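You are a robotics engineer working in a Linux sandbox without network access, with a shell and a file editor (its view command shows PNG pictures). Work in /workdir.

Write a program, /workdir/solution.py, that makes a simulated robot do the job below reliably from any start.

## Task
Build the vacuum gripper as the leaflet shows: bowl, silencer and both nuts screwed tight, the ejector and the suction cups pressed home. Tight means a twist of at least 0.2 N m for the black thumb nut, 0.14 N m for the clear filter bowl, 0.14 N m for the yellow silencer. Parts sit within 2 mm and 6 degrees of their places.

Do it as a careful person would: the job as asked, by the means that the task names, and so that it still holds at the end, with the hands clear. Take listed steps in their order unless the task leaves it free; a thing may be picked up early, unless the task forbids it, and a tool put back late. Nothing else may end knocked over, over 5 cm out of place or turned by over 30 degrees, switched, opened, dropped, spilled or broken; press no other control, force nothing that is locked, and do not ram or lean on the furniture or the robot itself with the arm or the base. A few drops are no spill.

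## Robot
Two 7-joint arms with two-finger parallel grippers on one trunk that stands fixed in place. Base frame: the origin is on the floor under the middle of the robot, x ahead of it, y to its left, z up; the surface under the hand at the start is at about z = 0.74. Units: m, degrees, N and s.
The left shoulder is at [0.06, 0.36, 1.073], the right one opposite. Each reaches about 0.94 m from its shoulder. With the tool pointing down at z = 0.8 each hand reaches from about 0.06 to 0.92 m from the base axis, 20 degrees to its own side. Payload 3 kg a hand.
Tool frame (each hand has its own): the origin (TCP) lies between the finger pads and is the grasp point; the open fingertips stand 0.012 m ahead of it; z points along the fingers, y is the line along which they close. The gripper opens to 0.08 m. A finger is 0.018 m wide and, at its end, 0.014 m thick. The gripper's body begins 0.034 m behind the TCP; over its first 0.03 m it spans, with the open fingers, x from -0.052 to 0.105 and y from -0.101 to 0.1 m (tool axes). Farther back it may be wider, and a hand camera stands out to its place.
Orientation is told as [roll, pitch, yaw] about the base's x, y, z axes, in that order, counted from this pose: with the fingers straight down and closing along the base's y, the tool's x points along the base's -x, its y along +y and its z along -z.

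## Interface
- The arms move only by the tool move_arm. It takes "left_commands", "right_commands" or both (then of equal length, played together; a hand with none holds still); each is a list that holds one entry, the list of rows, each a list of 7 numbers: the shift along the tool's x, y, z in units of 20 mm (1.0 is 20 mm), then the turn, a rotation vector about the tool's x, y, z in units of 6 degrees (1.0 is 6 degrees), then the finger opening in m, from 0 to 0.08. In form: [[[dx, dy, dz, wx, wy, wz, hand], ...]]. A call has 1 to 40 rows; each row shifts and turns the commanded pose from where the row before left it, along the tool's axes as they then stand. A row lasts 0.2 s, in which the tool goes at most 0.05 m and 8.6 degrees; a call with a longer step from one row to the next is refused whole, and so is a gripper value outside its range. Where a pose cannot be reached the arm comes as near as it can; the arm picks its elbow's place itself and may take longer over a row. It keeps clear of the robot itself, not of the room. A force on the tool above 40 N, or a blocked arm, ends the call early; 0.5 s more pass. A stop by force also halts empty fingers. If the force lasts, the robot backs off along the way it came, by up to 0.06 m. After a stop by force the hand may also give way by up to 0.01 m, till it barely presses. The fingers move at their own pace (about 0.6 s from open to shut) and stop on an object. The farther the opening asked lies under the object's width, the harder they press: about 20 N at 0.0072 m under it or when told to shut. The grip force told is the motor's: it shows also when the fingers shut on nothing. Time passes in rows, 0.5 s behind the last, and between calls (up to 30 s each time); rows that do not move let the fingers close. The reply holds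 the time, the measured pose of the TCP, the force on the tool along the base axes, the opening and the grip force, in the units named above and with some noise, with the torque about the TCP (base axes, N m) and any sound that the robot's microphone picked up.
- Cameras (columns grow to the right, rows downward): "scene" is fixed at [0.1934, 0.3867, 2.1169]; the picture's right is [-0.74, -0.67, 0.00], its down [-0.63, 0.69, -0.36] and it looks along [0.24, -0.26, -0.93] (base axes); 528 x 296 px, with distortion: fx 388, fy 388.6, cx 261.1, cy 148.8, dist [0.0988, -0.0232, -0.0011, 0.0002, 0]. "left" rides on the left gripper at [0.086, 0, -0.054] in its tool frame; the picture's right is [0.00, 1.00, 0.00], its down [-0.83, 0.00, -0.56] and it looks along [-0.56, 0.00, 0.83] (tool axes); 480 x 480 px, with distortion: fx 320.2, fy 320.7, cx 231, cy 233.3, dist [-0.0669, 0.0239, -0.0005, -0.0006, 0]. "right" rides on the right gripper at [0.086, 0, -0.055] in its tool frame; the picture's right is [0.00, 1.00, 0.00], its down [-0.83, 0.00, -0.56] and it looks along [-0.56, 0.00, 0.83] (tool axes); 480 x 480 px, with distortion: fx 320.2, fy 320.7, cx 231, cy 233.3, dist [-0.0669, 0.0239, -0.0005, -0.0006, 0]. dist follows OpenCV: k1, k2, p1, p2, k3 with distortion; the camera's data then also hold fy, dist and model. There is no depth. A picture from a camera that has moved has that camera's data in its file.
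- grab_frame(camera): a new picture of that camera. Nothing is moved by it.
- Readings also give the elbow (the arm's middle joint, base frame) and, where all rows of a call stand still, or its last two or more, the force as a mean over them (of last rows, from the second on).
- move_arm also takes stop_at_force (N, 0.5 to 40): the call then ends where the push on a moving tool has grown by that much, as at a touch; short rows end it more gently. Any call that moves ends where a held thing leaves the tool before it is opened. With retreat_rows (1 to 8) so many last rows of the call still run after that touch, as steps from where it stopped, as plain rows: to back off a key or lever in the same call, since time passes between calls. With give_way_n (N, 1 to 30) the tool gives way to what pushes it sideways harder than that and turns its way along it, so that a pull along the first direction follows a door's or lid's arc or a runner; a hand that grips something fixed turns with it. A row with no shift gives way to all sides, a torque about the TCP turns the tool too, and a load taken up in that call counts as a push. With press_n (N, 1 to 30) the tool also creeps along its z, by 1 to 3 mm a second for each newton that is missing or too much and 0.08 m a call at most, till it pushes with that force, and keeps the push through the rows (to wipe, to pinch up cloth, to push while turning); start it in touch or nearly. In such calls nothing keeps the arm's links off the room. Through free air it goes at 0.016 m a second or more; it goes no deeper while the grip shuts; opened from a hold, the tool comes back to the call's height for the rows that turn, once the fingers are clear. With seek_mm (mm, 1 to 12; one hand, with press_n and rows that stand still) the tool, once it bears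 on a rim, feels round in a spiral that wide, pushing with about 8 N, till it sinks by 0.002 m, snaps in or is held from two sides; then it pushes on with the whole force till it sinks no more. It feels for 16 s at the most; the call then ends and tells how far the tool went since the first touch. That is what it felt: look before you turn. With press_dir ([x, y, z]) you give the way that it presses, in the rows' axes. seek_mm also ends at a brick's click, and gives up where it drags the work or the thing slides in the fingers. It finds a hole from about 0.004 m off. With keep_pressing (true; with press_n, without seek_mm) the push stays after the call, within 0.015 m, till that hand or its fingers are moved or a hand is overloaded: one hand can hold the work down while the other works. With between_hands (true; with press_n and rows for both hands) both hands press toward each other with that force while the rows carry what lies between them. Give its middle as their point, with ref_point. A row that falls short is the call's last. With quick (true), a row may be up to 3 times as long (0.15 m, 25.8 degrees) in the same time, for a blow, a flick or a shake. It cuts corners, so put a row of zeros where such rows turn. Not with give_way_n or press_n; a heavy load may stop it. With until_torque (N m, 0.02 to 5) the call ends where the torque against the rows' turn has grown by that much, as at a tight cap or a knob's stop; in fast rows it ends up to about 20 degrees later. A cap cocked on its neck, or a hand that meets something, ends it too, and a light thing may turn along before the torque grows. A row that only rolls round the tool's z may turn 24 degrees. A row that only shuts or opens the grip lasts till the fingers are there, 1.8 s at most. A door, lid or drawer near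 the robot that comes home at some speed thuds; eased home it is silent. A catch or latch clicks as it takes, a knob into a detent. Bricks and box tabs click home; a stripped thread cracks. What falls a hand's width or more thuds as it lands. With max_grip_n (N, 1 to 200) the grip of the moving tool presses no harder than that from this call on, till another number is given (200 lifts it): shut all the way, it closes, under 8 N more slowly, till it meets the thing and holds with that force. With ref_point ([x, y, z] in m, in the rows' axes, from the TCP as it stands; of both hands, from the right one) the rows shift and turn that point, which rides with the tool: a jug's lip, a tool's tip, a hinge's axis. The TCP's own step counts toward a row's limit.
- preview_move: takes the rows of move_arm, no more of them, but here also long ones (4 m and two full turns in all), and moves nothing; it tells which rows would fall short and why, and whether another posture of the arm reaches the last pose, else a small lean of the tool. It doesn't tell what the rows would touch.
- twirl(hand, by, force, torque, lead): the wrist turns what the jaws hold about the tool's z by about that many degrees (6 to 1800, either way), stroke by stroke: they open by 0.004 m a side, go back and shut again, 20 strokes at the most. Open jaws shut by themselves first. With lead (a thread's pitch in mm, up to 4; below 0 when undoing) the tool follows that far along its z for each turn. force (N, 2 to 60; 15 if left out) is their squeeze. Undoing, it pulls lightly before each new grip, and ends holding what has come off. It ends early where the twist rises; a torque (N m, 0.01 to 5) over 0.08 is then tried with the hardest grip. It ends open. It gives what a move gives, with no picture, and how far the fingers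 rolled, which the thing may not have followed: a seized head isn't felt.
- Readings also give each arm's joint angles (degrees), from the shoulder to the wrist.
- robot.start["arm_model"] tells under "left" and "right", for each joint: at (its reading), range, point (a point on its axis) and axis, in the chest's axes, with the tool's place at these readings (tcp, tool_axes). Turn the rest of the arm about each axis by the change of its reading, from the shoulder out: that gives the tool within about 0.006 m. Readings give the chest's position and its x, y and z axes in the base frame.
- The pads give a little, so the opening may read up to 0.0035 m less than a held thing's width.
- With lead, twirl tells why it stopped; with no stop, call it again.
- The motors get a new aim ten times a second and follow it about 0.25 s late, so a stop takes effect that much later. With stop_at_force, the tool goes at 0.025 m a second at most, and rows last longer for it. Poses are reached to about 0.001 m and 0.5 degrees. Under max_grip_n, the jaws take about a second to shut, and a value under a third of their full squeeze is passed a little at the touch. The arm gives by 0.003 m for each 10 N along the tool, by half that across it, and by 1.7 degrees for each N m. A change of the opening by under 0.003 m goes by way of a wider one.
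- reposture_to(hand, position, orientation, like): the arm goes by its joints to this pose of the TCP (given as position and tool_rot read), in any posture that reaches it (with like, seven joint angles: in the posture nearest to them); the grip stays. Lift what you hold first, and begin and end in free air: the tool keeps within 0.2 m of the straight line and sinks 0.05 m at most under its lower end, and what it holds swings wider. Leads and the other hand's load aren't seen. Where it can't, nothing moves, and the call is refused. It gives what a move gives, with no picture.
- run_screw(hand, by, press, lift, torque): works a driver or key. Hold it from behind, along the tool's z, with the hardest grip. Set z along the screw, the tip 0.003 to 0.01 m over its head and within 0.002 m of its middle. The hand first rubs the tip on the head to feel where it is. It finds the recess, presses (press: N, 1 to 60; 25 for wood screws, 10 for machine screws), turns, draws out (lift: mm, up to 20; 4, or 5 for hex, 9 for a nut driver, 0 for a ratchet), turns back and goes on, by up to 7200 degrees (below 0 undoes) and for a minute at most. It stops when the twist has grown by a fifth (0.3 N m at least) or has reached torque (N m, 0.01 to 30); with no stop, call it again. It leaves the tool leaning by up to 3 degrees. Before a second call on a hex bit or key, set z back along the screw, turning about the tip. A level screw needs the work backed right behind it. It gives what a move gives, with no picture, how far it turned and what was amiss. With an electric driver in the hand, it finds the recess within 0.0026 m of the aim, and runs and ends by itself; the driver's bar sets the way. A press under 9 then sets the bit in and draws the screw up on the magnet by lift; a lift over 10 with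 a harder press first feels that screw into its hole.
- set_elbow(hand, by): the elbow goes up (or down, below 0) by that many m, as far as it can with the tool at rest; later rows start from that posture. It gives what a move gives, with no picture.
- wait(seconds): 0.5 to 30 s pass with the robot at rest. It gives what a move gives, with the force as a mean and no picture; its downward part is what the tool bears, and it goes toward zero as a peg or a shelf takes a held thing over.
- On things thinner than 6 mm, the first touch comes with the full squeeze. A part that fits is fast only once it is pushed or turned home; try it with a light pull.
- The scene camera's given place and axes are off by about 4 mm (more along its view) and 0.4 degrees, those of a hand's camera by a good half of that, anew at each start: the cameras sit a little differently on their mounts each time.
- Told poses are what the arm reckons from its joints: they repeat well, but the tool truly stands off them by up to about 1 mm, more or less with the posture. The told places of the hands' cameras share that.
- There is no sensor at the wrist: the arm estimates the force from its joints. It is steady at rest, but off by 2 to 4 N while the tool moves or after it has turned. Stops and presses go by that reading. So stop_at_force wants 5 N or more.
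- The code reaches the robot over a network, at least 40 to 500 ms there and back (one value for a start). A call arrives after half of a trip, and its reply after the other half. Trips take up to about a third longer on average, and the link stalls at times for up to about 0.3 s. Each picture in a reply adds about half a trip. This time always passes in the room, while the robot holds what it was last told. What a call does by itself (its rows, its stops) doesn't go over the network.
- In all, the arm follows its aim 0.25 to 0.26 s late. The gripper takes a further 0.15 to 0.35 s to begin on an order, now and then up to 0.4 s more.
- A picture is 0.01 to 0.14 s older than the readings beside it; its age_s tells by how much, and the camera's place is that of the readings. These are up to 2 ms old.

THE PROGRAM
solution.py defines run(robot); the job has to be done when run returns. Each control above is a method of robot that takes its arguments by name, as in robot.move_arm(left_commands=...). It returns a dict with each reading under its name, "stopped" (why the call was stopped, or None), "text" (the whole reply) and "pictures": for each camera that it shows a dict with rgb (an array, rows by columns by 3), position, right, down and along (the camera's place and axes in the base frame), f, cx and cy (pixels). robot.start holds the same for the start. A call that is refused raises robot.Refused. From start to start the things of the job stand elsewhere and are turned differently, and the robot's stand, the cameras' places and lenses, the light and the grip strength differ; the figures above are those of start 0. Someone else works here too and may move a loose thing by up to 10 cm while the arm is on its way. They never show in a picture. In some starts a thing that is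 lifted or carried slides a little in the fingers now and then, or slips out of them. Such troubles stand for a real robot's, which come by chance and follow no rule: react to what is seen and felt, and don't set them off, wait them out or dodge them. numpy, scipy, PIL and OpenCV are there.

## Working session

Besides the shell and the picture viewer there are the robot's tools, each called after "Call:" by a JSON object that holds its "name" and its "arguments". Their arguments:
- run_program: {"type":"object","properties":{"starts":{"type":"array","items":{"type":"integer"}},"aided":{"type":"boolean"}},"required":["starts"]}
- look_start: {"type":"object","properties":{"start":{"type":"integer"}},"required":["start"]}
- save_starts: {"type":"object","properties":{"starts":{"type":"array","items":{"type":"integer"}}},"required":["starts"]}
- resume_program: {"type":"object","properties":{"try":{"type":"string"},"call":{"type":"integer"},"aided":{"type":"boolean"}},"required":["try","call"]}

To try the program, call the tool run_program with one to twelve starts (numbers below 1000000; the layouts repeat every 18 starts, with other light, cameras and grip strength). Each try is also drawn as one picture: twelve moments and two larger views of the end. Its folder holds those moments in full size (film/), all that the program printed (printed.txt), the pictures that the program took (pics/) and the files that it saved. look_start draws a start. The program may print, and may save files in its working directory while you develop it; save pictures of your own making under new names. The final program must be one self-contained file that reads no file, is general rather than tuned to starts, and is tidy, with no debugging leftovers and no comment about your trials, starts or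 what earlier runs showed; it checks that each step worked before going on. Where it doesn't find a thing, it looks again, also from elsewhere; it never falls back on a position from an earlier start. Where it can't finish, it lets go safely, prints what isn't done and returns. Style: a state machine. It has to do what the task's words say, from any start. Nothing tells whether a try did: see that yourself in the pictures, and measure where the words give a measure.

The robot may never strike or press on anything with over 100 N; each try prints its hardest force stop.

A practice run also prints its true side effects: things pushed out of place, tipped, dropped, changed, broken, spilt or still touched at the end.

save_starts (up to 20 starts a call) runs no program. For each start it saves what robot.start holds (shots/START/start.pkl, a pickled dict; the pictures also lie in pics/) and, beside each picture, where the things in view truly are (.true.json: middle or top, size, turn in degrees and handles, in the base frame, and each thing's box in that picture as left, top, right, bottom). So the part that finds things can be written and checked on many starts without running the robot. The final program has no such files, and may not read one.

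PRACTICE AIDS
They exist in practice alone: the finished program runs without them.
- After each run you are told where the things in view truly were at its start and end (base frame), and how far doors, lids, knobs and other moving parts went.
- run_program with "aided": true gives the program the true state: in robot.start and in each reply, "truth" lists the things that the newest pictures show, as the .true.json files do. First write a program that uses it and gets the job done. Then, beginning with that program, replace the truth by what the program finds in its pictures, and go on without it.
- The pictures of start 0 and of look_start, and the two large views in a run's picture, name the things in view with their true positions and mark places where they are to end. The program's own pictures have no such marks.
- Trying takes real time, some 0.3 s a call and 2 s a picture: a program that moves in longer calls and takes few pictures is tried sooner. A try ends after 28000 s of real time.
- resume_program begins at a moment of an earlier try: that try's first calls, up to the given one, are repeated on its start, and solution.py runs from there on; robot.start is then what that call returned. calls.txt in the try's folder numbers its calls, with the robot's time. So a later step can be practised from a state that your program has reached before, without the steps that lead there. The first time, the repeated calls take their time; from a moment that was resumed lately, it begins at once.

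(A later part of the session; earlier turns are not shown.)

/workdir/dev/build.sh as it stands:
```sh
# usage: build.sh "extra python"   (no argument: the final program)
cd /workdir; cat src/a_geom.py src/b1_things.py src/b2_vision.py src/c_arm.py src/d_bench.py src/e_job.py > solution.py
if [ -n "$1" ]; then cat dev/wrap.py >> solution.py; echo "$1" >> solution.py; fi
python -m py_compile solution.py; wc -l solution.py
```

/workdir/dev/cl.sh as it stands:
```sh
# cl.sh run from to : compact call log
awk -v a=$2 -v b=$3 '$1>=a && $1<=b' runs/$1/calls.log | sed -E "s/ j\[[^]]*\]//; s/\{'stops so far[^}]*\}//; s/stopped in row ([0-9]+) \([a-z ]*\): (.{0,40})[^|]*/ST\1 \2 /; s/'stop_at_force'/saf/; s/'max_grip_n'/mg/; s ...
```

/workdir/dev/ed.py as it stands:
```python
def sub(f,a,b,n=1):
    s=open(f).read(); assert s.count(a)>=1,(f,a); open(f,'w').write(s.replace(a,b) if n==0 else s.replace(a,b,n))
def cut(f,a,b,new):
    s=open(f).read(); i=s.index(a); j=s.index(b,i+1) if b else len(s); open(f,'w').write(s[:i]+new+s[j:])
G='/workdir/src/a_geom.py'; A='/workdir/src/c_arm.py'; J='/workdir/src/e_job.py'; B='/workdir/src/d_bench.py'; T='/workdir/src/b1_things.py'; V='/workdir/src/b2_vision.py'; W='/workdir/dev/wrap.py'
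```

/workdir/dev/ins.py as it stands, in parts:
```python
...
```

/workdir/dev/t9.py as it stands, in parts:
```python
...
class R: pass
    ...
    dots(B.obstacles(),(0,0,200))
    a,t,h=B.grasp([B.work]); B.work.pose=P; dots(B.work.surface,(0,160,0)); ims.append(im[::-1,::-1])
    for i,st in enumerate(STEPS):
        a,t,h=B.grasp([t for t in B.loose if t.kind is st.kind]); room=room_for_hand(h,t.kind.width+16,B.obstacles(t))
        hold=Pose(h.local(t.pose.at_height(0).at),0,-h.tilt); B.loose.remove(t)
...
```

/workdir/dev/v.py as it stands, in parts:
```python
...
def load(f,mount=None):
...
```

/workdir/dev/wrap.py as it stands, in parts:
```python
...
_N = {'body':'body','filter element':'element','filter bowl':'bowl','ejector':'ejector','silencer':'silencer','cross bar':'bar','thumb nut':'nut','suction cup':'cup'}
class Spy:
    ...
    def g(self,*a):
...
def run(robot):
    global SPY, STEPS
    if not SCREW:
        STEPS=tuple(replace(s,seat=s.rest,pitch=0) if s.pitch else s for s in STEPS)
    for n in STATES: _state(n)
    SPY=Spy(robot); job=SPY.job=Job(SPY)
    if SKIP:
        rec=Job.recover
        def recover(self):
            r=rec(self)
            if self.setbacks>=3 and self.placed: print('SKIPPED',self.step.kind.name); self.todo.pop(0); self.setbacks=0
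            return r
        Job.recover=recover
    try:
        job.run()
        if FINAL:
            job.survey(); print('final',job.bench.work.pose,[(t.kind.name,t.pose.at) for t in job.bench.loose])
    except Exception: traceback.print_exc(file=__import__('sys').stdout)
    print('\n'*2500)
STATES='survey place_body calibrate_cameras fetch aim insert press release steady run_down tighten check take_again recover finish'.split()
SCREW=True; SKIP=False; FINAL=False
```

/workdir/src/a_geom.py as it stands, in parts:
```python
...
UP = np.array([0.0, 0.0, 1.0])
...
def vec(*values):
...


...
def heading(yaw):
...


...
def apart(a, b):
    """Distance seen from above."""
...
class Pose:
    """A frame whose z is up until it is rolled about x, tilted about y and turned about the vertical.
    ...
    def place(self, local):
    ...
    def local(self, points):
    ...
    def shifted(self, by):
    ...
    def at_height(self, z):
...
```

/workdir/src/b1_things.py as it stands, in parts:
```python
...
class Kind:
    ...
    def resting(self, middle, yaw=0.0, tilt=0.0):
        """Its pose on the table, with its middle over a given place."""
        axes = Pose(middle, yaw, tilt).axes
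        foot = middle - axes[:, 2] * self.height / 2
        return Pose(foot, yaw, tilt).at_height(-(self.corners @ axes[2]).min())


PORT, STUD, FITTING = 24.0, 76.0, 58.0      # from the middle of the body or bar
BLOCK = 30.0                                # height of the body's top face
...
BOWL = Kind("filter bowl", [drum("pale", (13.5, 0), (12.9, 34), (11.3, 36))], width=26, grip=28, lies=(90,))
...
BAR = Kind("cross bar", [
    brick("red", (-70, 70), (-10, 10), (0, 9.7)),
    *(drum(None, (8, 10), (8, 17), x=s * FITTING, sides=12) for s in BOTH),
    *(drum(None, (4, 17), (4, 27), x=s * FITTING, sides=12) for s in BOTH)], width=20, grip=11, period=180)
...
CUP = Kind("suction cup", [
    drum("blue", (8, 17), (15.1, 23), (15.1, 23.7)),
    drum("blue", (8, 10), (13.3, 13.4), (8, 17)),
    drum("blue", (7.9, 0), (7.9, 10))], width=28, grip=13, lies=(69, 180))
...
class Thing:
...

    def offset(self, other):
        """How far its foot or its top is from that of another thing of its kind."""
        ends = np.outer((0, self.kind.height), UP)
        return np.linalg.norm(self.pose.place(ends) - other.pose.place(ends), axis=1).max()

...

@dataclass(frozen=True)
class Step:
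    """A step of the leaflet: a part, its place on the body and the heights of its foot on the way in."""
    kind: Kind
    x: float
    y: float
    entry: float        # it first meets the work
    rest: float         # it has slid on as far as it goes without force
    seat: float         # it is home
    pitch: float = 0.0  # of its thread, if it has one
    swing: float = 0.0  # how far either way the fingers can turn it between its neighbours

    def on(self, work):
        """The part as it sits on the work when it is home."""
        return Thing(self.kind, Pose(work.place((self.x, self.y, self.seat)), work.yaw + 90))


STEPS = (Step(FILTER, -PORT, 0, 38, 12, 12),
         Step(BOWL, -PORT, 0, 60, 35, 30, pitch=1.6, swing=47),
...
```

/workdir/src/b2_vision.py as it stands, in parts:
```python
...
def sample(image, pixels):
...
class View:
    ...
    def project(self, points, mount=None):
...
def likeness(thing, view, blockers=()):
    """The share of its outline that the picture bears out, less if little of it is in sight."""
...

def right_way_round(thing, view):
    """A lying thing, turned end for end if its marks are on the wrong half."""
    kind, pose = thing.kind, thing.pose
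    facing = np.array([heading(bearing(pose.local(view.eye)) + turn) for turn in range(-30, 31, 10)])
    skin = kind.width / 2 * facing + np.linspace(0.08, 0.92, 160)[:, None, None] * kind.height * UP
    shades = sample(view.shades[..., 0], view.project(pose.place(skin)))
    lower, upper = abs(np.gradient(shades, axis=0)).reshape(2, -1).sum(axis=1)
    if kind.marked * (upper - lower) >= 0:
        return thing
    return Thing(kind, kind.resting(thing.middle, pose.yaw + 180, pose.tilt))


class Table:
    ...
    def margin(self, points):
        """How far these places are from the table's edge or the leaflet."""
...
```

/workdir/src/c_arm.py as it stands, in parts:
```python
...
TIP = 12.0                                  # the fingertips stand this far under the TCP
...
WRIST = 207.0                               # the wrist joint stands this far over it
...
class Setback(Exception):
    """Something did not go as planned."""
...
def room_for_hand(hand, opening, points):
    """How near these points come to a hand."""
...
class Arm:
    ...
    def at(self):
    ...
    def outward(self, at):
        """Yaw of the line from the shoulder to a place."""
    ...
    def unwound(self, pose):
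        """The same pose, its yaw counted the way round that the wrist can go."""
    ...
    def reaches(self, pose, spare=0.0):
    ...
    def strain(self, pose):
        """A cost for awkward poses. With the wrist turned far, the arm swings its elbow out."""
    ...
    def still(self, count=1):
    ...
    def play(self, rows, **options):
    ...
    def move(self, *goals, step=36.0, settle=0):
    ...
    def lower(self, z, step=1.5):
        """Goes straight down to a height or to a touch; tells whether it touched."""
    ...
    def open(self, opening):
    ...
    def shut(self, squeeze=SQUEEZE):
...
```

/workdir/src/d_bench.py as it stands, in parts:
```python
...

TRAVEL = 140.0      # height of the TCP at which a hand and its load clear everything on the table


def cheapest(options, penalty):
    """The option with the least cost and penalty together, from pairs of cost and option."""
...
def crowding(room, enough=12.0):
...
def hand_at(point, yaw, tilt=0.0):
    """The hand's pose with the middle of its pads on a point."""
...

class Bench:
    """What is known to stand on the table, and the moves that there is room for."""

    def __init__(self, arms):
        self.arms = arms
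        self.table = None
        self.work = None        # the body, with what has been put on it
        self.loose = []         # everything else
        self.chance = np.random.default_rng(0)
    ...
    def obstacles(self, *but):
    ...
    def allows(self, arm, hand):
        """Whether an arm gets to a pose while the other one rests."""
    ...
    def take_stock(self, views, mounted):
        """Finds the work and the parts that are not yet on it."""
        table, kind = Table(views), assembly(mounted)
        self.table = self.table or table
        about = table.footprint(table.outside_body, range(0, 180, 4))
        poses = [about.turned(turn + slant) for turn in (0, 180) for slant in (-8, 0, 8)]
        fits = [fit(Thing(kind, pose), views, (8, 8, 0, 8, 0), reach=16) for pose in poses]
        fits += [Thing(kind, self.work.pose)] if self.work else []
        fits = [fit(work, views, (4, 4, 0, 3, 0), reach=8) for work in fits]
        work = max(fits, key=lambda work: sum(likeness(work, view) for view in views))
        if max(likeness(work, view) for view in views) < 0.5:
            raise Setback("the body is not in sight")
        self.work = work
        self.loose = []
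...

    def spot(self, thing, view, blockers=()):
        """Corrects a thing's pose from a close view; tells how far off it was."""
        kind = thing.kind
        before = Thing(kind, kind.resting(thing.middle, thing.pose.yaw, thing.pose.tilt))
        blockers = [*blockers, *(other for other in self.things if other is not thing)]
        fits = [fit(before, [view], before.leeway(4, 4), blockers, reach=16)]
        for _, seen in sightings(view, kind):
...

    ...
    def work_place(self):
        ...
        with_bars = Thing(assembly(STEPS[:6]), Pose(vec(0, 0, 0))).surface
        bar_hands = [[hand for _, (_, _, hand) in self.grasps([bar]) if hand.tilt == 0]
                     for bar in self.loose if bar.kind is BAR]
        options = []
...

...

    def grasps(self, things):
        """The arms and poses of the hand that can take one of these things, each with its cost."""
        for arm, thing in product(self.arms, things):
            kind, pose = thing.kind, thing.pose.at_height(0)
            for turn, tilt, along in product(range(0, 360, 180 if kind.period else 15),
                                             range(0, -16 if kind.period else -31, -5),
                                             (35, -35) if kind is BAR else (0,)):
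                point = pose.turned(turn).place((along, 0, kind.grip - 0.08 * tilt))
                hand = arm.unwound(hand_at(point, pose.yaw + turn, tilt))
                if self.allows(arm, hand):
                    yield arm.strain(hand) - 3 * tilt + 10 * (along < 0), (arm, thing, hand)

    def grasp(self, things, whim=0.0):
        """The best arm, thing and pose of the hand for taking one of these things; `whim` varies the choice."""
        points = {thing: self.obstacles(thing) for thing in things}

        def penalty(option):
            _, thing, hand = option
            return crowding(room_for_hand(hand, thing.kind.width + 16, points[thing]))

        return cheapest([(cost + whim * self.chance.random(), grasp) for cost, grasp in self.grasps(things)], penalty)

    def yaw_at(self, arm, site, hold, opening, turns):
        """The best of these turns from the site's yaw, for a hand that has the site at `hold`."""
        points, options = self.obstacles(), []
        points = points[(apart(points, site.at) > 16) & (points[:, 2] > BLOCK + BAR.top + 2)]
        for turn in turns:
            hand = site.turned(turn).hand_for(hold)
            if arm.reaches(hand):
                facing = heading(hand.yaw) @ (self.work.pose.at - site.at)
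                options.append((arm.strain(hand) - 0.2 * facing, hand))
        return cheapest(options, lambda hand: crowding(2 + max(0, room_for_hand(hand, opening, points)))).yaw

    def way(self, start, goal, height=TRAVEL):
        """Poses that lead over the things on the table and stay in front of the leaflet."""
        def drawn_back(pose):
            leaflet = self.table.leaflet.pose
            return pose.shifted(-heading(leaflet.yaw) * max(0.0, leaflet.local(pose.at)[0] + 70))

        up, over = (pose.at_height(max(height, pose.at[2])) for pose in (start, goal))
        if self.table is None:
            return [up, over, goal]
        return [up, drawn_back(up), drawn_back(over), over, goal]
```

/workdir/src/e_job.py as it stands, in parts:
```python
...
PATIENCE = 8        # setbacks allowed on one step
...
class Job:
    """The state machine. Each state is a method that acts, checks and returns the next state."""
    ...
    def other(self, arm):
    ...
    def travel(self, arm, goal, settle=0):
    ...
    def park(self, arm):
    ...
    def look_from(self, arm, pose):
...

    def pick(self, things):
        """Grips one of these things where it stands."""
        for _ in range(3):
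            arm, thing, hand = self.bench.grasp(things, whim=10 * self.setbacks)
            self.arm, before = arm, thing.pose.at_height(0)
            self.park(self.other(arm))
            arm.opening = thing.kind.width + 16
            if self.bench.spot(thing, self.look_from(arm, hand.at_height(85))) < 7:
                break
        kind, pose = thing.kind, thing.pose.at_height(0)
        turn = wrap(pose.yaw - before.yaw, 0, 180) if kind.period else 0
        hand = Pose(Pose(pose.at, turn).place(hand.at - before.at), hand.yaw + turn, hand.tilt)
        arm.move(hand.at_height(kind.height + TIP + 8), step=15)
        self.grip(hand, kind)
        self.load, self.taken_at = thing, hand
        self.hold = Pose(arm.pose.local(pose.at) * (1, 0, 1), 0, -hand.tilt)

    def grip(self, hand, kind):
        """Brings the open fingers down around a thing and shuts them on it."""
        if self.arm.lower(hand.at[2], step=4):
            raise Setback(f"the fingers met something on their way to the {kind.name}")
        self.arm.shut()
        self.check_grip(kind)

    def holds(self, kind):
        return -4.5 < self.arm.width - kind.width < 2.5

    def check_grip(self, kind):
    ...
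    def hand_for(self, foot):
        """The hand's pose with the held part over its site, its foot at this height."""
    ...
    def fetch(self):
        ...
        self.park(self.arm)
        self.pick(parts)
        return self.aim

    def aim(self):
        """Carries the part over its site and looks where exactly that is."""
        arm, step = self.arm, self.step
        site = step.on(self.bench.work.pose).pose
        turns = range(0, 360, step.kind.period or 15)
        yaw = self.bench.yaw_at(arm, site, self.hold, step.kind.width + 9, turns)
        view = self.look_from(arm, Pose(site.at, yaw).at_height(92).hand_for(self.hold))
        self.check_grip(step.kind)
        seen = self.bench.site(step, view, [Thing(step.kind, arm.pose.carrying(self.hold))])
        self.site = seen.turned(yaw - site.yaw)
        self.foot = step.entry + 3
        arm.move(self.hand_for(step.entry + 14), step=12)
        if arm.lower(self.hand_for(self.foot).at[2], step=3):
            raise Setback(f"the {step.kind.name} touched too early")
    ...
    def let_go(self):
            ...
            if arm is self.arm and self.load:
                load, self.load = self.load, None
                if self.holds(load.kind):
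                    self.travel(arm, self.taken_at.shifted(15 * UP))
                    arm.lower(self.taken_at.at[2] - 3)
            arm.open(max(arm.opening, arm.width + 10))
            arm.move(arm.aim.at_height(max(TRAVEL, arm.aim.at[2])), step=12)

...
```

```bash
cd /workdir; python - <<'E'
exec(open('dev/ed.py').read())
sub(T,"""        axes = Pose(middle, yaw, tilt).axes
""","""        yaw = yaw if self.period or tilt % 180 else 0.0
        axes = Pose(middle, yaw, tilt).axes
""")
sub(T,"""    def offset(self""",'''    def settled(self):
        """The same thing, exactly on the table."""
        return Thing(self.kind, self.kind.resting(self.middle, self.pose.yaw, self.pose.tilt))

    def offset(self''')
sub(B,"""        kind = thing.kind
        before = Thing(kind, kind.resting(thing.middle, thing.pose.yaw, thing.pose.tilt))
""","""        kind, before = thing.kind, thing.settled()
""")
sub(V,"def right_way_round(",'''def ring_shows(body, view):
    """How much of the ring around the ejector's port is red, or yellow from the silencer."""
    ring = body.pose.place([(PORT, 0, BLOCK) + 15.5 * heading(angle) for angle in range(0, 360, 20)])
    return sample(view.masks["red"] | view.masks["yellow"], view.project(ring)).mean()


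def right_way_round(''')
sub(B,"sum(likeness(work, view) for view in views))","sum(likeness(work, view) + ring_shows(work, view) for view in views))")
sub(B,"""everything on the table
""","""everything on the table
BACK_LEAN = -24     # tilt of a hand that takes a toppled part to stand it up
""")
sub(B,"class Bench:",'''@dataclass(frozen=True)
class Grasp:
    """A way to grip a thing on the table: the hand's turn from the thing's yaw, its tilt and its shift ahead."""
    arm: Arm
    thing: Thing
    turn: float
    tilt: float
    along: float = 0.0

    @property
    def hand(self):
        kind, pose = self.thing.kind, self.thing.settled().pose
        point = pose.place(UP * (kind.height - 3 if kind is CUP and pose.tilt else kind.grip))
        hand = hand_at(point + self.along * heading(pose.yaw + self.turn), pose.yaw + self.turn, self.tilt)
        return self.arm.unwound(off_the_table(hand))


class Bench:''')
sub(B,"@dataclass(frozen=True)\nclass Grasp",'''def off_the_table(hand):
    """The hand, raised if need be so that its fingertips are just clear."""
    return hand.shifted(UP * max(0.0, 2 - hand.place([(-10, 0, -TIP), (10, 0, -TIP)])[:, 2].min()))


@dataclass(frozen=True)
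class Grasp''')
sub(B,"[[hand for _, (_, _, hand) in self.grasps([bar]) if hand.tilt == 0]","[[grasp.hand for _, grasp in self.grasps([bar]) if grasp.tilt == 0]")
cut(B,"    def grasps(","    def yaw_at(",'''    def grasps(self, things):
        """The ways within reach to grip one of these things, each with its cost."""
        for arm, thing in product(self.arms, things):
            kind, toppled = thing.kind, thing.pose.tilt
            turns = range(0, 360, 180 if kind.period or toppled % 180 else 15)
            tilts = (0, BACK_LEAN) if toppled else range(0, -16 if kind.period else -31, -5)
            for turn, tilt, along in product(turns, tilts, (35, -35) if kind is BAR else (0,)):
                grasp = Grasp(arm, thing, turn, tilt, along)
                hand, rights_it = grasp.hand, tilt == BACK_LEAN and 180 in (turn, toppled)
                cost = 200 - 150 * rights_it if toppled else 10 * (along < 0) - 3 * tilt
                if self.allows(arm, hand):
                    yield cost + arm.strain(hand), grasp

    def grasp(self, things, whim):
        """The best way to grip one of these things; `whim` varies the choice."""
        points = {thing: self.obstacles(thing) for thing in things}
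        return cheapest([(cost + whim * self.chance.random(), grasp) for cost, grasp in self.grasps(things)],
                        lambda it: crowding(room_for_hand(it.hand, it.thing.kind.width + 16, points[it.thing])))

    def free_spot(self, arm, thing, hold, tilt, whim):
        """Where to set a held part down with the hand at this tilt: the hand's pose and the part at rest."""
        kind, points, slant = thing.kind, self.obstacles(thing), tilt + hold.tilt
        stance = min((0, *kind.lies), key=lambda stance: abs(stance - abs(slant)))
        options = []
        for x, y in product(range(340, 720, 20), range(-260, 400, 20)):
            spot = vec(x, y, 0)
            room = min(apart(points, spot).min(), self.table.margin(spot)[0] - 40)
            for turn in range(-80, 41, 20) if room > kind.span else ():
                yaw = arm.outward(spot) + arm.sign * turn
                hand = off_the_table(kind.resting(spot, yaw, slant).hand_for(hold))
                wrist = Pose(hand.place(WRIST * UP), yaw).at_height(0)
                if arm.reaches(hand, 60) and self.allows(arm, wrist):
                    cost = 0.05 * apart(spot, thing.middle) + 0.5 * max(0, 80 - room) + whim * self.chance.random()
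                    options.append((cost, (hand, kind.resting(spot, yaw + 180 * (slant < 0), stance))))

        def penalty(option):
            hand, part = option
            again = Grasp(arm, Thing(kind, part), 180, BACK_LEAN).hand if stance % 180 else replace(hand, tilt=-10)
            room = min(room_for_hand(pose, kind.width + 16, points) for pose in (hand, again))
            return crowding(room - 4, enough=6) if arm.reaches(again) else np.inf

        return cheapest(options, penalty)

''')
cut(B,"        up, over = (pose.at_height","",'''        up, over = (pose.at_height(max(height, pose.at[2])) for pose in (start, goal))
        if self.table is None:
            return [up, over, goal]
        first, last = (replace(pose, tilt=min(pose.tilt, 12)) for pose in (up, over))
        return [up, first, drawn_back(first), drawn_back(last), last, over, goal]
''')
cut(J,"    def pick(","    def holds(",'''    def pick(self, things):
        """Grips one of these things, after a close look has shown it where it was thought to be."""
        for _ in range(4):
            grasp = self.bench.grasp(things, whim=10 * self.setbacks)
            arm, thing = grasp.arm, grasp.thing
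            self.arm, arm.opening = arm, thing.kind.width + 16
            self.park(self.other(arm))
            if self.bench.spot(thing, self.look_from(arm, grasp.hand.at_height(85))) < 7:
                break
        else:
            raise Setback(f"the {thing.kind.name} does not keep still")
        hand, pose = grasp.hand, thing.settled().pose
        arm.move(hand.at_height(thing.kind.height + TIP + 12), step=15)
        self.grip(hand, thing.kind)
        self.load, self.taken_at = thing, hand
        tilt = pose.tilt if grasp.turn == 0 and pose.tilt < 180 else -pose.tilt
        self.hold = Pose(arm.pose.local(pose.at) * (1, 0, 1), 0, tilt - hand.tilt)

    def grip(self, hand, kind):
        """Brings the open fingers down around a thing and shuts them on it."""
        arm = self.arm
        if arm.lower(hand.at[2] + 5, step=4) or arm.lower(hand.at[2], step=2) and arm.at[2] > hand.at[2] + 1:
            raise Setback(f"the fingers met something on their way to the {kind.name}")
        arm.shut()
        self.check_grip(kind)

''')
sub(J,"""        self.pick(parts)
        return self.aim
""",'''        self.pick(parts)
        return self.stand_up if self.load.pose.tilt else self.aim

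    def stand_up(self):
        """Sets a toppled part down on a free spot, as near upright as the grip on it allows."""
        arm, part, tilt = self.arm, self.load, self.taken_at.tilt
        if tilt == BACK_LEAN and self.hold.tilt < 0:
            tilt = min(-self.hold.tilt, 66 if part.kind.grip > 30 else 48)
        hand, pose = self.bench.free_spot(arm, part, self.hold, tilt, whim=10 * self.setbacks)
        self.travel(arm, hand.shifted(25 * UP))
        self.check_grip(part.kind)
        self.set_down(hand)
        part.pose = pose
        self.setbacks += 0.5
        return self.fetch if self.setbacks <= PATIENCE else self.finish
''')
sub(J,"""    def holds(""",'''    def set_down(self, hand):
        """Lowers the load till it stands on the table, and lets go of it."""
        arm, load, self.load = self.arm, self.load, None
        if not arm.lower(hand.at[2] + 6, step=4):
            arm.lower(hand.at[2] - 1)
        arm.open(load.kind.width + 16)
        arm.move(arm.aim.shifted(40 * UP), step=12)

    def holds(''')
cut(J,"                load, self.load = self.load, None\n                if self.holds","            arm.open(max(arm.opening",'''                if self.holds(self.load.kind):
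                    self.travel(arm, self.taken_at.shifted(25 * UP))
                    self.set_down(self.taken_at)
                self.load = None
''')
sub(W,"fetch aim","fetch stand_up aim")
sub('dev/t9.py',"a,t,h=B.grasp([B.work])","B.grasp([B.work],0)")
sub('dev/t9.py',"a,t,h=B.grasp([t for t in B.loose if t.kind is st.kind]);","g=B.grasp([t for t in B.loose if t.kind is st.kind],0); a,t,h=g.arm,g.thing,g.hand;")
# dev: let parts fall once on the way, to practise standing them up
sub(W,"""    if SKIP:""","""    if DROP:
        fetch=Job.fetch; dropped=set()
        def f(self):
            nxt=fetch(self); arm=self.arm; thing=self.load; B=self.bench
            if self.step in dropped or _N[thing.kind.name] not in DROP or thing.pose.tilt: return nxt
            dropped.add(self.step); SPY.state='drop'; pts=B.obstacles(thing)
            c=[thing.middle+r*heading(a) for r in (40,80) for a in range(0,360,20)]
            goal=max(c,key=lambda p:min(apart(pts,p).min(),B.table.margin(p)[0]-60,50)+10*B.chance.random())
            up=arm.aim.at_height(100); arm.move(up,replace(up.shifted((goal-thing.middle)*(1,1,0)),tilt=20 if thing.kind is not BOWL else 40)); arm.open(thing.kind.width+12); arm.play(arm.still(8))
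            raise Setback('DROPPED on purpose')
        f.__name__='fetch'; Job.fetch=f
    if SKIP:""")
sub(W,"SCREW=True;","DROP=(); SCREW=True;")
sub(W,"self.setbacks>=3 and","self.setbacks>=4 and")
E
cat > dev/ev.py <<'E'
# events per run, compact
import sys,re,glob,numpy as np
from scipy.spatial.transform import Rotation as R
for d in sys.argv[1:]:
    L=[l.rstrip() for l in open(d+'/printed.txt') if l.strip()]; out=[]; last=''; wig=[]
    for l in L:
        w=l.split()
        if re.match(r' *\d+ +[\d.]+ \w+',l):
            last=w[0]+' '+w[3][:4]
            if w[2]=='stand_up': out.append('%s UP^%s'%(last,(re.search(r'tilt (\d+)',l) or [0,'?'])[1]))
            if w[2]=='insert':
                if len(wig)>2: out.append('%s wig %s'%(last,','.join(wig)))
                wig=[]
        elif 'wiggle' in l: wig.append('%.0f'%float(w[4]))
        elif re.search('Setback|SKIP|not home|Trace|Error|REFUSED|Not done|is built|crack',l): out.append(last+' '+re.sub(r'Setback in |stopped in row |the |; commanded.*| hand','',l.strip().replace('the ',''))[:75])
    print(d[-3:].lstrip('t'),'w%d'%sum('wiggle' in l for l in L),'|',' | '.join(out))
    prev=None; out=[]
    for l in open(d+'/calls.log'):
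        m=re.search(r'rot\[(.*?)\].* w([\d.-]+) g(\d+).*part-tcp\[(.*?)\] foot (\S+) yaw (\S+) tilt (\d+)',l)
        if not m: prev=None; continue
        st=l.split()[2]; rot=eval(m[1]); w=float(m[2]); g=int(m[3]); p=np.array(m[4].split(),float)
        q=p@R.from_euler('xyz',rot,degrees=True).as_matrix(); cur=(q,int(m[7]),w,l.split()[4])
        if g>8 and st in('fetch','aim','place_body') and w>3:
            if prev and prev[3]==cur[3] and (np.linalg.norm(q-prev[0])>2.5 or abs(cur[1]-prev[1])>3): out.append('%s w%.0f %s^%d'%(l.split()[0],w,(q-prev[0]).round().astype(int),cur[1]))
            prev=cur
        else: prev=None
    if out: print('    slides',' | '.join(out))
E
cat > dev/moved.py <<'E'
# things that changed place without being the held part
import sys,glob,pickle,numpy as np
for d in sys.argv[1:]:
    known=[]; out=[]
    for f in sorted(glob.glob(d+'/v*.pkl')):
        D=pickle.load(open(f,'rb')); n=int(f.split('/')[-1][1:5])
        for t in D['truth']:
            c=np.array(t['centre'])
            if t['foot_top_z'][0]>0.7495 or 'leaf' in t['name']: continue
            if not any(u['name']==t['name'] and np.linalg.norm(c-u['centre'])<(.02 if 'body' in t['name'] else .008) for u in known):
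                if n>28 and not('body' in t['name'] and 'calib' in f): out.append('%d%s %s(%d,%d)^%d'%(n,f.split('_',2)[-1][:3],t['name'].split()[-1],*c[:2]*1000,t['tilt']))
                known.append(t)
    if out: print(d[-3:].lstrip('t'),'moved:',' | '.join(out))
E
python dev/t9.py 18 34; sh dev/build.sh "SCREW=False; SKIP=True; DROP=('element','bowl','ejector','silencer','cup')"
```

```text
0 n13 place [400.  70.] 90 | L0>-90 R0>90 R0>105 R0>105 L0>0 L0>0 L0>-135 L0>-75 R0>105 R0>75 L0>-105 R0>15 | 4.0 0.8 1.3
16 n13 place [340.  40.] 85 | R0>100 R0>100 R0>100 R0>100 L0>-5 R0>175 L0>-140 L0>-95 R0>100 R0>70 R0>-170 R0>10 | 3.4 2.0 1.3
1467 solution.py
```

Call:
{"name": "run_program", "arguments": {"starts": [66,67,68,69], "aided": true}}

```text
start 66: the program ran to its end; ended at 2083 s after 1042 calls; force stops 0; side effects: none; picture: runs/023_start66/film.png
truly, at the start (base frame, m): silver gripper body middle [0.619, 0.036, 0.766], turned -84.0 degrees; red cross bar middle [0.638, 0.18, 0.753], turned 101.0 degrees; red cross bar middle [0.445, 0.303, 0.753], turned 67.0 degrees; white filter element middle [0.713, -0.213, 0.764], turned 15.0 degrees; black thumb nut middle [0.709, 0.366, 0.748], turned 6.0 degrees; black thumb nut middle [0.51, 0.07, 0.748], turned -10.0 degrees; blue suction cup middle [0.429, 0.136, 0.752], turned -66.0 degrees; blue suction cup middle [0.466, 0.008, 0.752], turned 42.0 degrees; blue suction cup middle [0.545, -0.177, 0.752], turned -85.0 degrees; blue suction cup middle [0.464, -0.081, 0.752], turned 10.0 degrees; red ejector cartridge middle [0.703, 0.02, 0.764], turned 105.0 degrees; clear filter bowl middle [0.644, -0.327, 0.758], turned 36.0 degrees; yellow silencer middle [0.503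, -0.304, 0.763], turned 146.0 degrees; black cartridge stand middle [0.555, -0.11, 0.749], turned -90.0 degrees; leaflet middle [0.884, 0.023, 0.873], turned -82.0 degrees
truly, at the end (base frame, m): silver gripper body middle [0.338, -0.021, 0.766], turned -87.0 degrees; red cross bar middle [0.342, -0.097, 0.783], turned -87.0 degrees; red cross bar middle [0.334, 0.055, 0.783], turned -88.0 degrees; black thumb nut middle [0.342, -0.097, 0.794], turned -82.0 degrees; black thumb nut middle [0.334, 0.055, 0.794], turned -40.0 degrees; blue suction cup middle [0.407, 0.068, 0.752], turned -53.0 degrees; blue suction cup middle [0.284, -0.1, 0.799], turned 87.0 degrees; blue suction cup middle [0.276, 0.052, 0.799], turned -149.0 degrees; blue suction cup middle [0.392, 0.057, 0.799], turned 54.0 degrees; clear filter bowl middle [0.336, 0.003, 0.793], turned -111.0 degrees; yellow silencer middle [0.339, -0.045, 0.798], turned -152.0 degrees; black cartridge stand middle [0.555, -0.11, 0.749], turned -90.0 degrees

start 67: the program ran to its end; ended at 2210 s after 1048 calls; force stops 0; side effects: none; picture: runs/023_start67/film.png
truly, at the start (base frame, m): silver gripper body middle [0.554, 0.173, 0.766], turned -150.0 degrees; red cross bar middle [0.416, 0.335, 0.753], turned -89.0 degrees; red cross bar middle [0.684, 0.459, 0.753], turned 21.0 degrees; white filter element middle [0.598, -0.155, 0.764], turned -84.0 degrees; black thumb nut middle [0.751, 0.171, 0.748], turned 132.0 degrees; black thumb nut middle [0.685, 0.309, 0.748], turned -14.0 degrees; blue suction cup middle [0.749, 0.008, 0.752], turned -94.0 degrees; blue suction cup middle [0.413, 0.083, 0.752], turned -109.0 degrees; blue suction cup middle [0.6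, -0.237, 0.752], turned 127.0 degrees; blue suction cup middle [0.775, -0.172, 0.752], turned 103.0 degrees; red ejector cartridge middle [0.65, -0.037, 0.764], turned -5.0 degrees; clear filter bowl middle [0.673, 0.012, 0.758], turned -70.0 degrees; yellow silencer middle [0.544, -0.161, 0.763], turned 87.0 degrees; black cartridge stand middle [0.555, -0.06, 0.749], turned -90.0 degrees; leaflet middle [0.896, 0.11, 0.873], turned -94.0 degrees
truly, at the end (base frame, m): silver gripper body middle [0.539, 0.081, 0.766], turned -91.0 degrees; red cross bar middle [0.54, 0.157, 0.783], turned -92.0 degrees; red cross bar middle [0.538, 0.005, 0.783], turned -92.0 degrees; black thumb nut middle [0.537, 0.005, 0.794], turned 79.0 degrees; black thumb nut middle [0.541, 0.156, 0.794], turned -46.0 degrees; blue suction cup middle [0.767, 0.047, 0.752], turned -63.0 degrees; blue suction cup middle [0.48, 0.006, 0.799], turned 114.0 degrees; blue suction cup middle [0.499, 0.153, 0.792], turned 77.0 degrees; blue suction cup middle [0.598, 0.155, 0.799], turned -124.0 degrees; clear filter bowl middle [0.54, 0.104, 0.793], turned -35.0 degrees; yellow silencer middle [0.538, 0.057, 0.798], turned 117.0 degrees

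start 68: the program ran to its end; ended at 1676 s after 932 calls; force stops 0; side effects: none; picture: runs/023_start68/film.png
truly, at the start (base frame, m): silver gripper body middle [0.623, 0.136, 0.766], turned -80.0 degrees; red cross bar middle [0.543, 0.298, 0.753], turned -85.0 degrees; red cross bar middle [0.395, 0.18, 0.753], turned 99.0 degrees; white filter element middle [0.746, 0.143, 0.764], turned -66.0 degrees; black thumb nut middle [0.706, 0.306, 0.748], turned 154.0 degrees; black thumb nut middle [0.663, 0.378, 0.748], turned 115.0 degrees; blue suction cup middle [0.462, -0.182, 0.752], turned -31.0 degrees; blue suction cup middle [0.428, 0.12, 0.752], turned 43.0 degrees; blue suction cup middle [0.564, -0.176, 0.752], turned -14.0 degrees; blue suction cup middle [0.819, -0.091, 0.752], turned -160.0 degrees; red ejector cartridge middle [0.525, 0.104, 0.764], turned -53.0 degrees; clear filter bowl middle [0.759, -0.031, 0.758], turned 125.0 degrees; yellow silencer middle [0.737, 0.226, 0.763], turned -99.0 degrees; black cartridge stand middle [0.555, -0.06, 0.749], turned -90.0 degrees; leaflet middle [0.898, 0.173, 0.873], turned -90.0 degrees
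truly, at the end (base frame, m): silver gripper body middle [0.405, -0.033, 0.766], turned -92.0 degrees; red cross bar middle [0.402, -0.109, 0.783], turned 89.0 degrees; red cross bar middle [0.406, 0.043, 0.783], turned 88.0 degrees; black thumb nut middle [0.402, -0.109, 0.794], turned 60.0 degrees; black thumb nut middle [0.407, 0.043, 0.794], turned 72.0 degrees; blue suction cup middle [0.348, 0.045, 0.799], turned -107.0 degrees; blue suction cup middle [0.46, -0.11, 0.799], turned -71.0 degrees; blue suction cup middle [0.344, -0.107, 0.799], turned 148.0 degrees; blue suction cup middle [0.464, 0.041, 0.799], turned -15.0 degrees; clear filter bowl middle [0.405, -0.009, 0.793], turned 153.0 degrees; yellow silencer middle [0.404, -0.057, 0.798], turned 92.0 degrees

start 69: the program ran to its end; ended at 1749 s after 994 calls; force stops 0; side effects: none; picture: runs/023_start69/film.png
truly, at the start (base frame, m): silver gripper body middle [0.446, 0.112, 0.766], turned -77.0 degrees; red cross bar middle [0.682, 0.384, 0.753], turned 56.0 degrees; red cross bar middle [0.504, 0.365, 0.753], turned 163.0 degrees; white filter element middle [0.651, -0.181, 0.764], turned -146.0 degrees; black thumb nut middle [0.678, 0.468, 0.748], turned 47.0 degrees; black thumb nut middle [0.642, 0.191, 0.748], turned 111.0 degrees; blue suction cup middle [0.703, -0.044, 0.752], turned -158.0 degrees; blue suction cup middle [0.406, -0.032, 0.752], turned 30.0 degrees; blue suction cup middle [0.457, -0.134, 0.752], turned 158.0 degrees; blue suction cup middle [0.707, -0.116, 0.752], turned 160.0 degrees; red ejector cartridge middle [0.683, 0.109, 0.764], turned 91.0 degrees; clear filter bowl middle [0.488, -0.275, 0.758], turned 96.0 degrees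; yellow silencer middle [0.588, -0.14, 0.763], turned 15.0 degrees; leaflet middle [0.903, 0.114, 0.873], turned -90.0 degrees; black cartridge stand middle [0.555, -0.06, 0.749], turned -90.0 degrees
truly, at the end (base frame, m): silver gripper body middle [0.525, 0.093, 0.766], turned -87.0 degrees; red cross bar middle [0.53, 0.017, 0.783], turned -87.0 degrees; red cross bar middle [0.52, 0.169, 0.783], turned 93.0 degrees; black thumb nut middle [0.521, 0.169, 0.794], turned 5.0 degrees; black thumb nut middle [0.53, 0.017, 0.794], turned 95.0 degrees; blue suction cup middle [0.578, 0.172, 0.799], turned -54.0 degrees; blue suction cup middle [0.462, 0.165, 0.799], turned -41.0 degrees; blue suction cup middle [0.588, 0.02, 0.8], turned 123.0 degrees; blue suction cup middle [0.472, 0.013, 0.799], turned 174.0 degrees; clear filter bowl middle [0.524, 0.117, 0.793], turned -65.0 degrees; yellow silencer middle [0.527, 0.069, 0.798], turned 28.0 degrees
```

```bash
cd /workdir; python dev/ev.py runs/023* | sed 's/fetch: DROPPED on purpose/D/g; s/suction //g' | cut -c1-1500; python dev/moved.py runs/023* | sed 's/sta / /g' | cut -c1-900
```

```text
66 w8 | 53 elem D | 100 elem UP^90 | 113 elem UP^0 | 139 bowl D | 190 bowl UP^90 | 203 bowl UP^0 | 231 ejec D | 272 ejec fetch: ejector is not in fingers | 320 ejec UP^0 | 355 sile D | 513 cup D | 568 cup The cup is not home yet | 577 cup take_again: 1 (right): held thing left tool | 586 cup The cup is not home yet | 638 cup D | 700 cup The cup is not home yet | 731 cup fetch: fingers met something on their way to cup | 775 cup UP^69 | 790 cup UP^0 | 795 cup D | 844 cup UP^69 | 859 cup UP^0 | 884 cup The cup is not home yet | 911 cup fetch: there is no room or no reach for next move | 943 cup fetch: there is no room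 or no reach for next move | 975 cup fetch: there is no room or no reach for next move | 1006 cup fetch: there is no room or no reach for next move | 1006 cup SKIPPED cup | 1009 l The vacuum gripper is built.
67 w3 | 52 elem D | 100 elem UP^90 | 113 elem UP^180 | 139 bowl D | 180 bowl fetch: filter bowl is not where it was | 220 bowl UP^90 | 233 bowl UP^0 | 252 bowl wig 38,38,38 | 268 ejec D | 322 ejec UP^0 | 356 sile D | 411 sile UP^0 | 514 nut UP^0 | 544 cup D | 609 cup The cup is not home yet | 631 cup The cup is not home yet | 653 cup The cup is not home yet | 680 cup check: cup is not on work | 686 cup SKIPPED cup | 718 cup D | 778 cup The cup is not home yet | 805 cup D | 852 cup UP^69 | 865 cup UP^0 | 891 cup The cup is not home yet | 918 cup fetch: there is no room or no reach for next move | 950 cup fetch: there is no room or no reach for next move | 980 cup fetch: there is no room or no reach for next move | 1012 cup fetch: there is no room or no reach for next move | 1012 cup SKIPPED cup | 1016 l The vacuum gripper is built.
68 w3 | 52 elem D | 100 elem UP^180 | 128 bowl fetch: row 5 (row 5: arm is stretched; short by 0.008 m and 5.0 degrees) | 197 ejec D | 245 ejec UP^90 | 258 ejec UP^0 | 292 sile D | 340 sile UP^90 | 353 sile UP^0 | 467 cup D | 531 cup D | 589 cup The cup is not home yet | 624 cup UP^69 | 639 cup UP^0 | 644 cup D | 694 cup UP^0 | 716 cup The cup is not home yet | 734 cup The cup is not home yet | 752 cup The cup is not home yet | 770 cup The cup is not home yet | 805 cup UP^0 | 810 cup D | 861 cup UP^69 | 876 cup UP^0 | 900 cup The cup is not home yet | 921 r The vacuum gripper is built.
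69 w8 | 52 elem D | 100 elem UP^180 | 131 bowl D | 182 bowl UP^90 | 195 bowl UP^0 | 224 ejec D | 273 ejec UP^90 | 286 ejec UP^0 | 318 sile fetch: silencer is not where it was | 354 sile D | 451 bar wig 52,38,31 | 512 cup D | 571 cup The cup is not home yet | 599 cup D | 665 cup The cup is not home yet | 692 cup D | 755 cup The cup is not home yet | 773 cup The cup is not home yet | 792 cup The cup is not home yet | 810 cup The cup is not home yet | 829 cup The cup is not home yet | 864 cup UP^69 | 879 cup UP^0 | 884 cup D | 944 cup The cup is not home yet | 953 cup take_again: 1 (right): held thing left tool | 958 cup SKIPPED cup | 962 r The vacuum gripper is built.
66 moved: 70sur element(706,-284)^90 | 109fet element(681,-241)^90 | 122fet element(400,-241)^0 | 158sur bowl(598,-350)^90 | 199fet bowl(600,-257)^90 | 212fet bowl(643,-254)^0 | 248sur cartridge(676,30)^90 | 286sur cartridge(657,113)^90 | 329fet cartridge(400,-179)^0 | 374sur silencer(533,-386)^0 | 530sur cup(412,70)^160 | 655sur cup(417,-74)^180 | 784fet cup(523,11)^69 | 799fet cup(522,22)^0 | 814sur cup(610,135)^180 | 868fet cup(580,180)^0
67 moved: 69sur element(683,-145)^90 | 122fet element(401,-81)^180 | 156sur bowl(715,-44)^90 | 184fet bowl(681,-137)^90 | 229fet bowl(660,-158)^90 | 242fet bowl(677,-152)^0 | 287sur cartridge(668,-107)^90 | 331fet cartridge(382,-79)^0 | 375sur silencer(482,-210)^90 | 420fet silencer(481,-198)^0 | 523fet nut(688,196)^0 | 563sur cup(556,-217)^0 | 734sur cup(441,133)^69 | 822sur cup(767,47)^69 | 861fet cup(378,139)^69 | 874fet cup(400,221)^0
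68 moved: 69sur element(672,139)^90 | 109fet element(401,360)^180 | 214sur cartridge(570,89)^90 | 254fet cartridge(580,101)^90 | 267fet cartridge(399,-260)^0 | 309sur silencer(667,250)^90 | 349fet silencer(659,221)^90 | 362fet silencer(399,341)^0 | 484sur cup(518,117)^69 | 550sur cup(719,-221)^180 | 633fet cup(692,-206)^69 | 648fet cup(579,-198)^0 | 663sur cup(614,-215)^69 | 703fet cup(582,-181)^0 | 814fet cup(541,-180)^0 | 829sur cup(574,-138)^180 | 870fet cup(602,-168)^69 | 885fet cup(560,-199)^0
69 moved: 69sur element(652,-208)^90 | 109fet element(400,-219)^180 | 150sur bowl(515,-253)^90 | 191fet bowl(540,-260)^90 | 204fet bowl(538,-251)^0 | 241sur cartridge(651,95)^90 | 282fet cartridge(660,80)^90 | 295fet cartridge(398,259)^0 | 322fet silencer(633,-83)^0 | 372sur silencer(631,-165)^0 | 531sur cup(424,-116)^0 | 618sur cup(404,-148)^180 | 711sur cup(666,-190)^0 | 873fet cup(391,-132)^69 | 888fet cup(401,-138)^0 | 903sur cup(461,-193)^0
```

```bash
cd /workdir; python dev/ins.py cup runs/023* | sed -E 's/N:([0-9]+)\//:/g' | cut -c1-150; sh dev/cl.sh 023_start69 755 800 200 | grep -vE " press " | sed -E 's/rot\[[^]]*\] //; s/ body.*//; s/Tz[^ ]* //; s/changed by as much//' | head -34
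```

```text
66 564 r p2:43^2 p5:42^2 p4:42^2
66 689 r w65/51^3 65/51^3! w63/49^3 60/46^3 p5:45^3 p6:44^3 p8:43^3 p12:42^3 p16:42^3 p3:43^3
66 876 l p1:46^2 p2:44^2 p4:43^2 p7:42^2 p11:42^2 p12:41^2 p4:42^2
67 599 r p4:50 p6:50 p8:50 p12:49 p13:49 p16:48 p18:47^3 p21:45^5 p4:47^6
67 768 r p4:49 p7:49 p8:49 p10:48 p11:45^5 p10:42^6 p11:41^6 p13:40^6 p5:42^6
67 882 l p2:46^5 p4:45^5 p6:44^5 p8:43^4 p10:42^4 p13:41^3 p14:41 p2:42
68 518 r p4:43^2* p6:41^6 p2:40^7
68 585 r p2:42^4 p5:41^4 p4:41^4
68 711 r p2:44 p4:43 p6:42 p2:43
68 893 r p2:44 p4:43 p7:42 p9:42 p13:41 p2:42
69 567 r p2:43^3* p4:40^7 p1:40^7
69 653 r w67/50 66/49 w61/43^4 62/44^4 p4:43^4 p6:43^4 p9:42^4 p11:41^4 p13:41^4 p16:40^3 p3:42^2
69 747 r p2:44 p6:43 p8:43 p10:42 p13:41 p16:40 p2:42
69 939 r p4:44 p4:43 p6:42 p3:42
756 1367.8 release r n1 at[461.7 18.2 61.9] F[1.3, 0.4, -0.2] w28.3 g25 | [-0.7 -1.2 -5.9] foot 43 yaw 176 tilt 1
757 1369.2 release r n1 {mg: 200} at[461.8 18. 62. ] F[0.8, 0.6, -0.3] w37.4 g0 | [ 1.2 -1. -2. ] foot 48 yaw 176 tilt 0
758 1370.6 release r n4 at[461.5 18.2 106.3] F[0.2, -0.2, -1.5] w37.4 g0 | [ 1.5 -1.2 -46.3] foot 48 yaw 176 tilt 0
759 1372.8 check r n8 at[461.1 17.4 116.1] F[0.6, -0.7, -1.6] w37.4 g0 | [ 1.9 -0.4 -56.1] foot 48 yaw 176 tilt 0
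761 1374.3 check r n1 {mg: 200} at[461.1 17.4 116.1] F[0.7, -0.7, -1.9] w14.4 g0 | [ 1.9 -0.4 -56.1] foot 48 yaw 176 tilt 0
762 1375.3 check r n2 at[463.1 17. 98.3] F[1.0, 0.7, -0.6] w14.4 g0 | [ -0.1 0. -38.3] foot 48 yaw 176 tilt 0
763 1378.5 check r n11 {saf: 8} at[462.8 17.2 79.1] F[-1.3, -0.6, 3.0] w14.4 g0 ST11  | [ -1.8 -0.2 -25.1] foot 42 yaw 178 tilt 1
764 1379.3 check r n1 at[463.1 16.7 86.3] F[-0.7, -0.6, -1.6] w14.4 g0 | [ -0.1 -0.7 -26.3] foot 48 yaw 177 tilt 0
765 1380.5 take_again r n1 {mg: 200} at[463.5 16.6 86.3] F[0.1, -0.5, -1.0] w40.5 g0 | [ -0.5 -0.6 -26.3] foot 48 yaw 177 tilt 0
766 1381.5 take_again r n2 at[463. 16.5 107.1] F[-1.2, -0.8, 0.8] w40.5 g0 | [ 0. -0.5 -47.1] foot 48 yaw 177 tilt 0
767 1384.2 take_again r n10 {saf: 8} at[463.7 17.3 68.5] F[0.2, -0.1, 0.2] w40.5 g0 | [-0.7 -1.3 -8.5] foot 48 yaw 177 tilt 0
768 1385.4 take_again r n3 {saf: 8} at[463.4 16.9 62.9] F[0.0, 0.1, 0.1] w40.5 g0 | [-0.4 -0.9 -2.9] foot 48 yaw 177 tilt 0
769 1387.9 take_again r n1 {mg: 30} at[463.4 17. 63. ] F[-0.1, 0.6, -0.4] w25.8 g23 | [-0.4 -1. -3. ] foot 48 yaw 177 tilt 0
770 1388.9 insert r n2 {saf: 8} at[463. 17.1 61.3] F[-3.0, 0.0, 1.5] w25.8 g22 | [ 0. -1.1 -3.3] foot 46 yaw 177 tilt 0
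774 1392.2 release r n1 at[463.1 16.4 57.8] F[-1.2, -0.1, 2.5] w25.8 g23 | [-0.1 -0.4 -2.8] foot 43 yaw 177 tilt 0
775 1393.4 release r n1 {mg: 200} at[463.4 16.7 57.7] F[0.5, 0.0, -0.6] w36.9 g0 | [ 1.6 -0.7 2.3] foot 48 yaw 177 tilt 0
776 1394.8 release r n4 at[463.5 16.9 104. ] F[1.8, 0.1, 0.6] w36.9 g0 | [ 1.5 -0.9 -44. ] foot 48 yaw 177 tilt 0
777 1397.5 check r n10 at[463.1 16.4 114.3] F[0.7, -1.0, -0.5] w36.9 g0 | [ 1.9 -0.4 -54.3] foot 48 yaw 177 tilt 0
779 1398.8 check r n1 {mg: 200} at[463.2 16.4 114.3] F[1.0, -0.9, -0.8] w13.9 g0 | [ 1.8 -0.4 -54.3] foot 48 yaw 177 tilt 0
780 1399.8 check r n2 at[465.3 16. 96. ] F[0.2, -1.5, -0.4] w13.9 g0 | [ -0.3 0. -36. ] foot 48 yaw 177 tilt 0
781 1402.8 check r n11 {saf: 8} at[464.7 16.3 78.8] F[0.2, 0.5, 1.1] w13.7 g0 ST11  | [ -1.7 -0.3 -24.8] foot 42 yaw 177 tilt 1
782 1403.7 check r n1 at[464.5 16.1 86.1] F[0.0, 1.3, -0.1] w13.9 g0 | [ 0.5 -1.1 -26.1] foot 48 yaw 177 tilt 0
783 1404.9 take_again r n1 {mg: 200} at[464.7 16.1 86.2] F[-0.3, 0.9, -0.6] w39.7 g0 | [ 0.3 -1.1 -26.2] foot 48 yaw 177 tilt 0
784 1405.9 take_again r n2 at[465.1 15.6 106.1] F[-0.1, 0.8, -0.7] w39.7 g0 | [ -0.1 -0.6 -46.1] foot 48 yaw 177 tilt 0
785 1408.5 take_again r n10 {saf: 8} at[465. 16. 68.] F[0.3, -1.0, 0.8] w39.7 g0 | [ 0. -1. -8.] foot 48 yaw 177 tilt 0
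786 1409.7 take_again r n3 {saf: 8} at[465. 16. 63.6] F[0.5, 0.7, 0.6] w39.7 g0 | [ 0. -1. -3.6] foot 48 yaw 177 tilt 0
787 1411.1 take_again r n1 {mg: 30} at[465. 16.1 63.8] F[0.5, 0.3, 0.2] w25.5 g26 | [ 0. -0.1 -3.8] foot 48 yaw 177 tilt 1
788 1412.1 insert r n2 {saf: 8} at[464.8 15.8 60.6] F[-1.4, 0.9, 2.3] w25.5 g26 | [ 0.2 -0.8 -3.6] foot 45 yaw 177 tilt 0
793 1416.2 release r n1 at[465.3 15.9 57.6] F[-2.1, -1.2, 3.4] w25.5 g26 | [-0.3 -0.9 -3.6] foot 42 yaw 177 tilt 1
794 1417.4 release r n1 {mg: 200} at[465.4 15.7 56.6] F[-0.8, -0.7, 0.1] w37.4 g0 | [ 2.6 -0.7 3.4] foot 48 yaw 176 tilt 0
795 1419.0 release r n4 at[465. 16.2 104.8] F[-1.3, -0.2, -1.1] w37.4 g0 | [ 3. -1.2 -44.8] foot 48 yaw 176 tilt 0
796 1421.2 check r n8 at[464.9 15.9 114.1] F[0.6, 0.1, -0.6] w37.4 g0 | [ 3.1 -0.9 -54.1] foot 48 yaw 176 tilt 0
798 1422.7 check r n1 {mg: 200} at[464.9 15.9 114.1] F[0.7, 0.3, -0.1] w14.4 g0 | [ 3.1 -0.9 -54.1] foot 48 yaw 176 tilt 0
799 1423.7 check r n2 at[468.1 15.7 96.5] F[-0.4, -1.5, -0.9] w14.4 g0 | [ -0.1 -0.7 -36.5] foot 48 yaw 176 tilt 0
```

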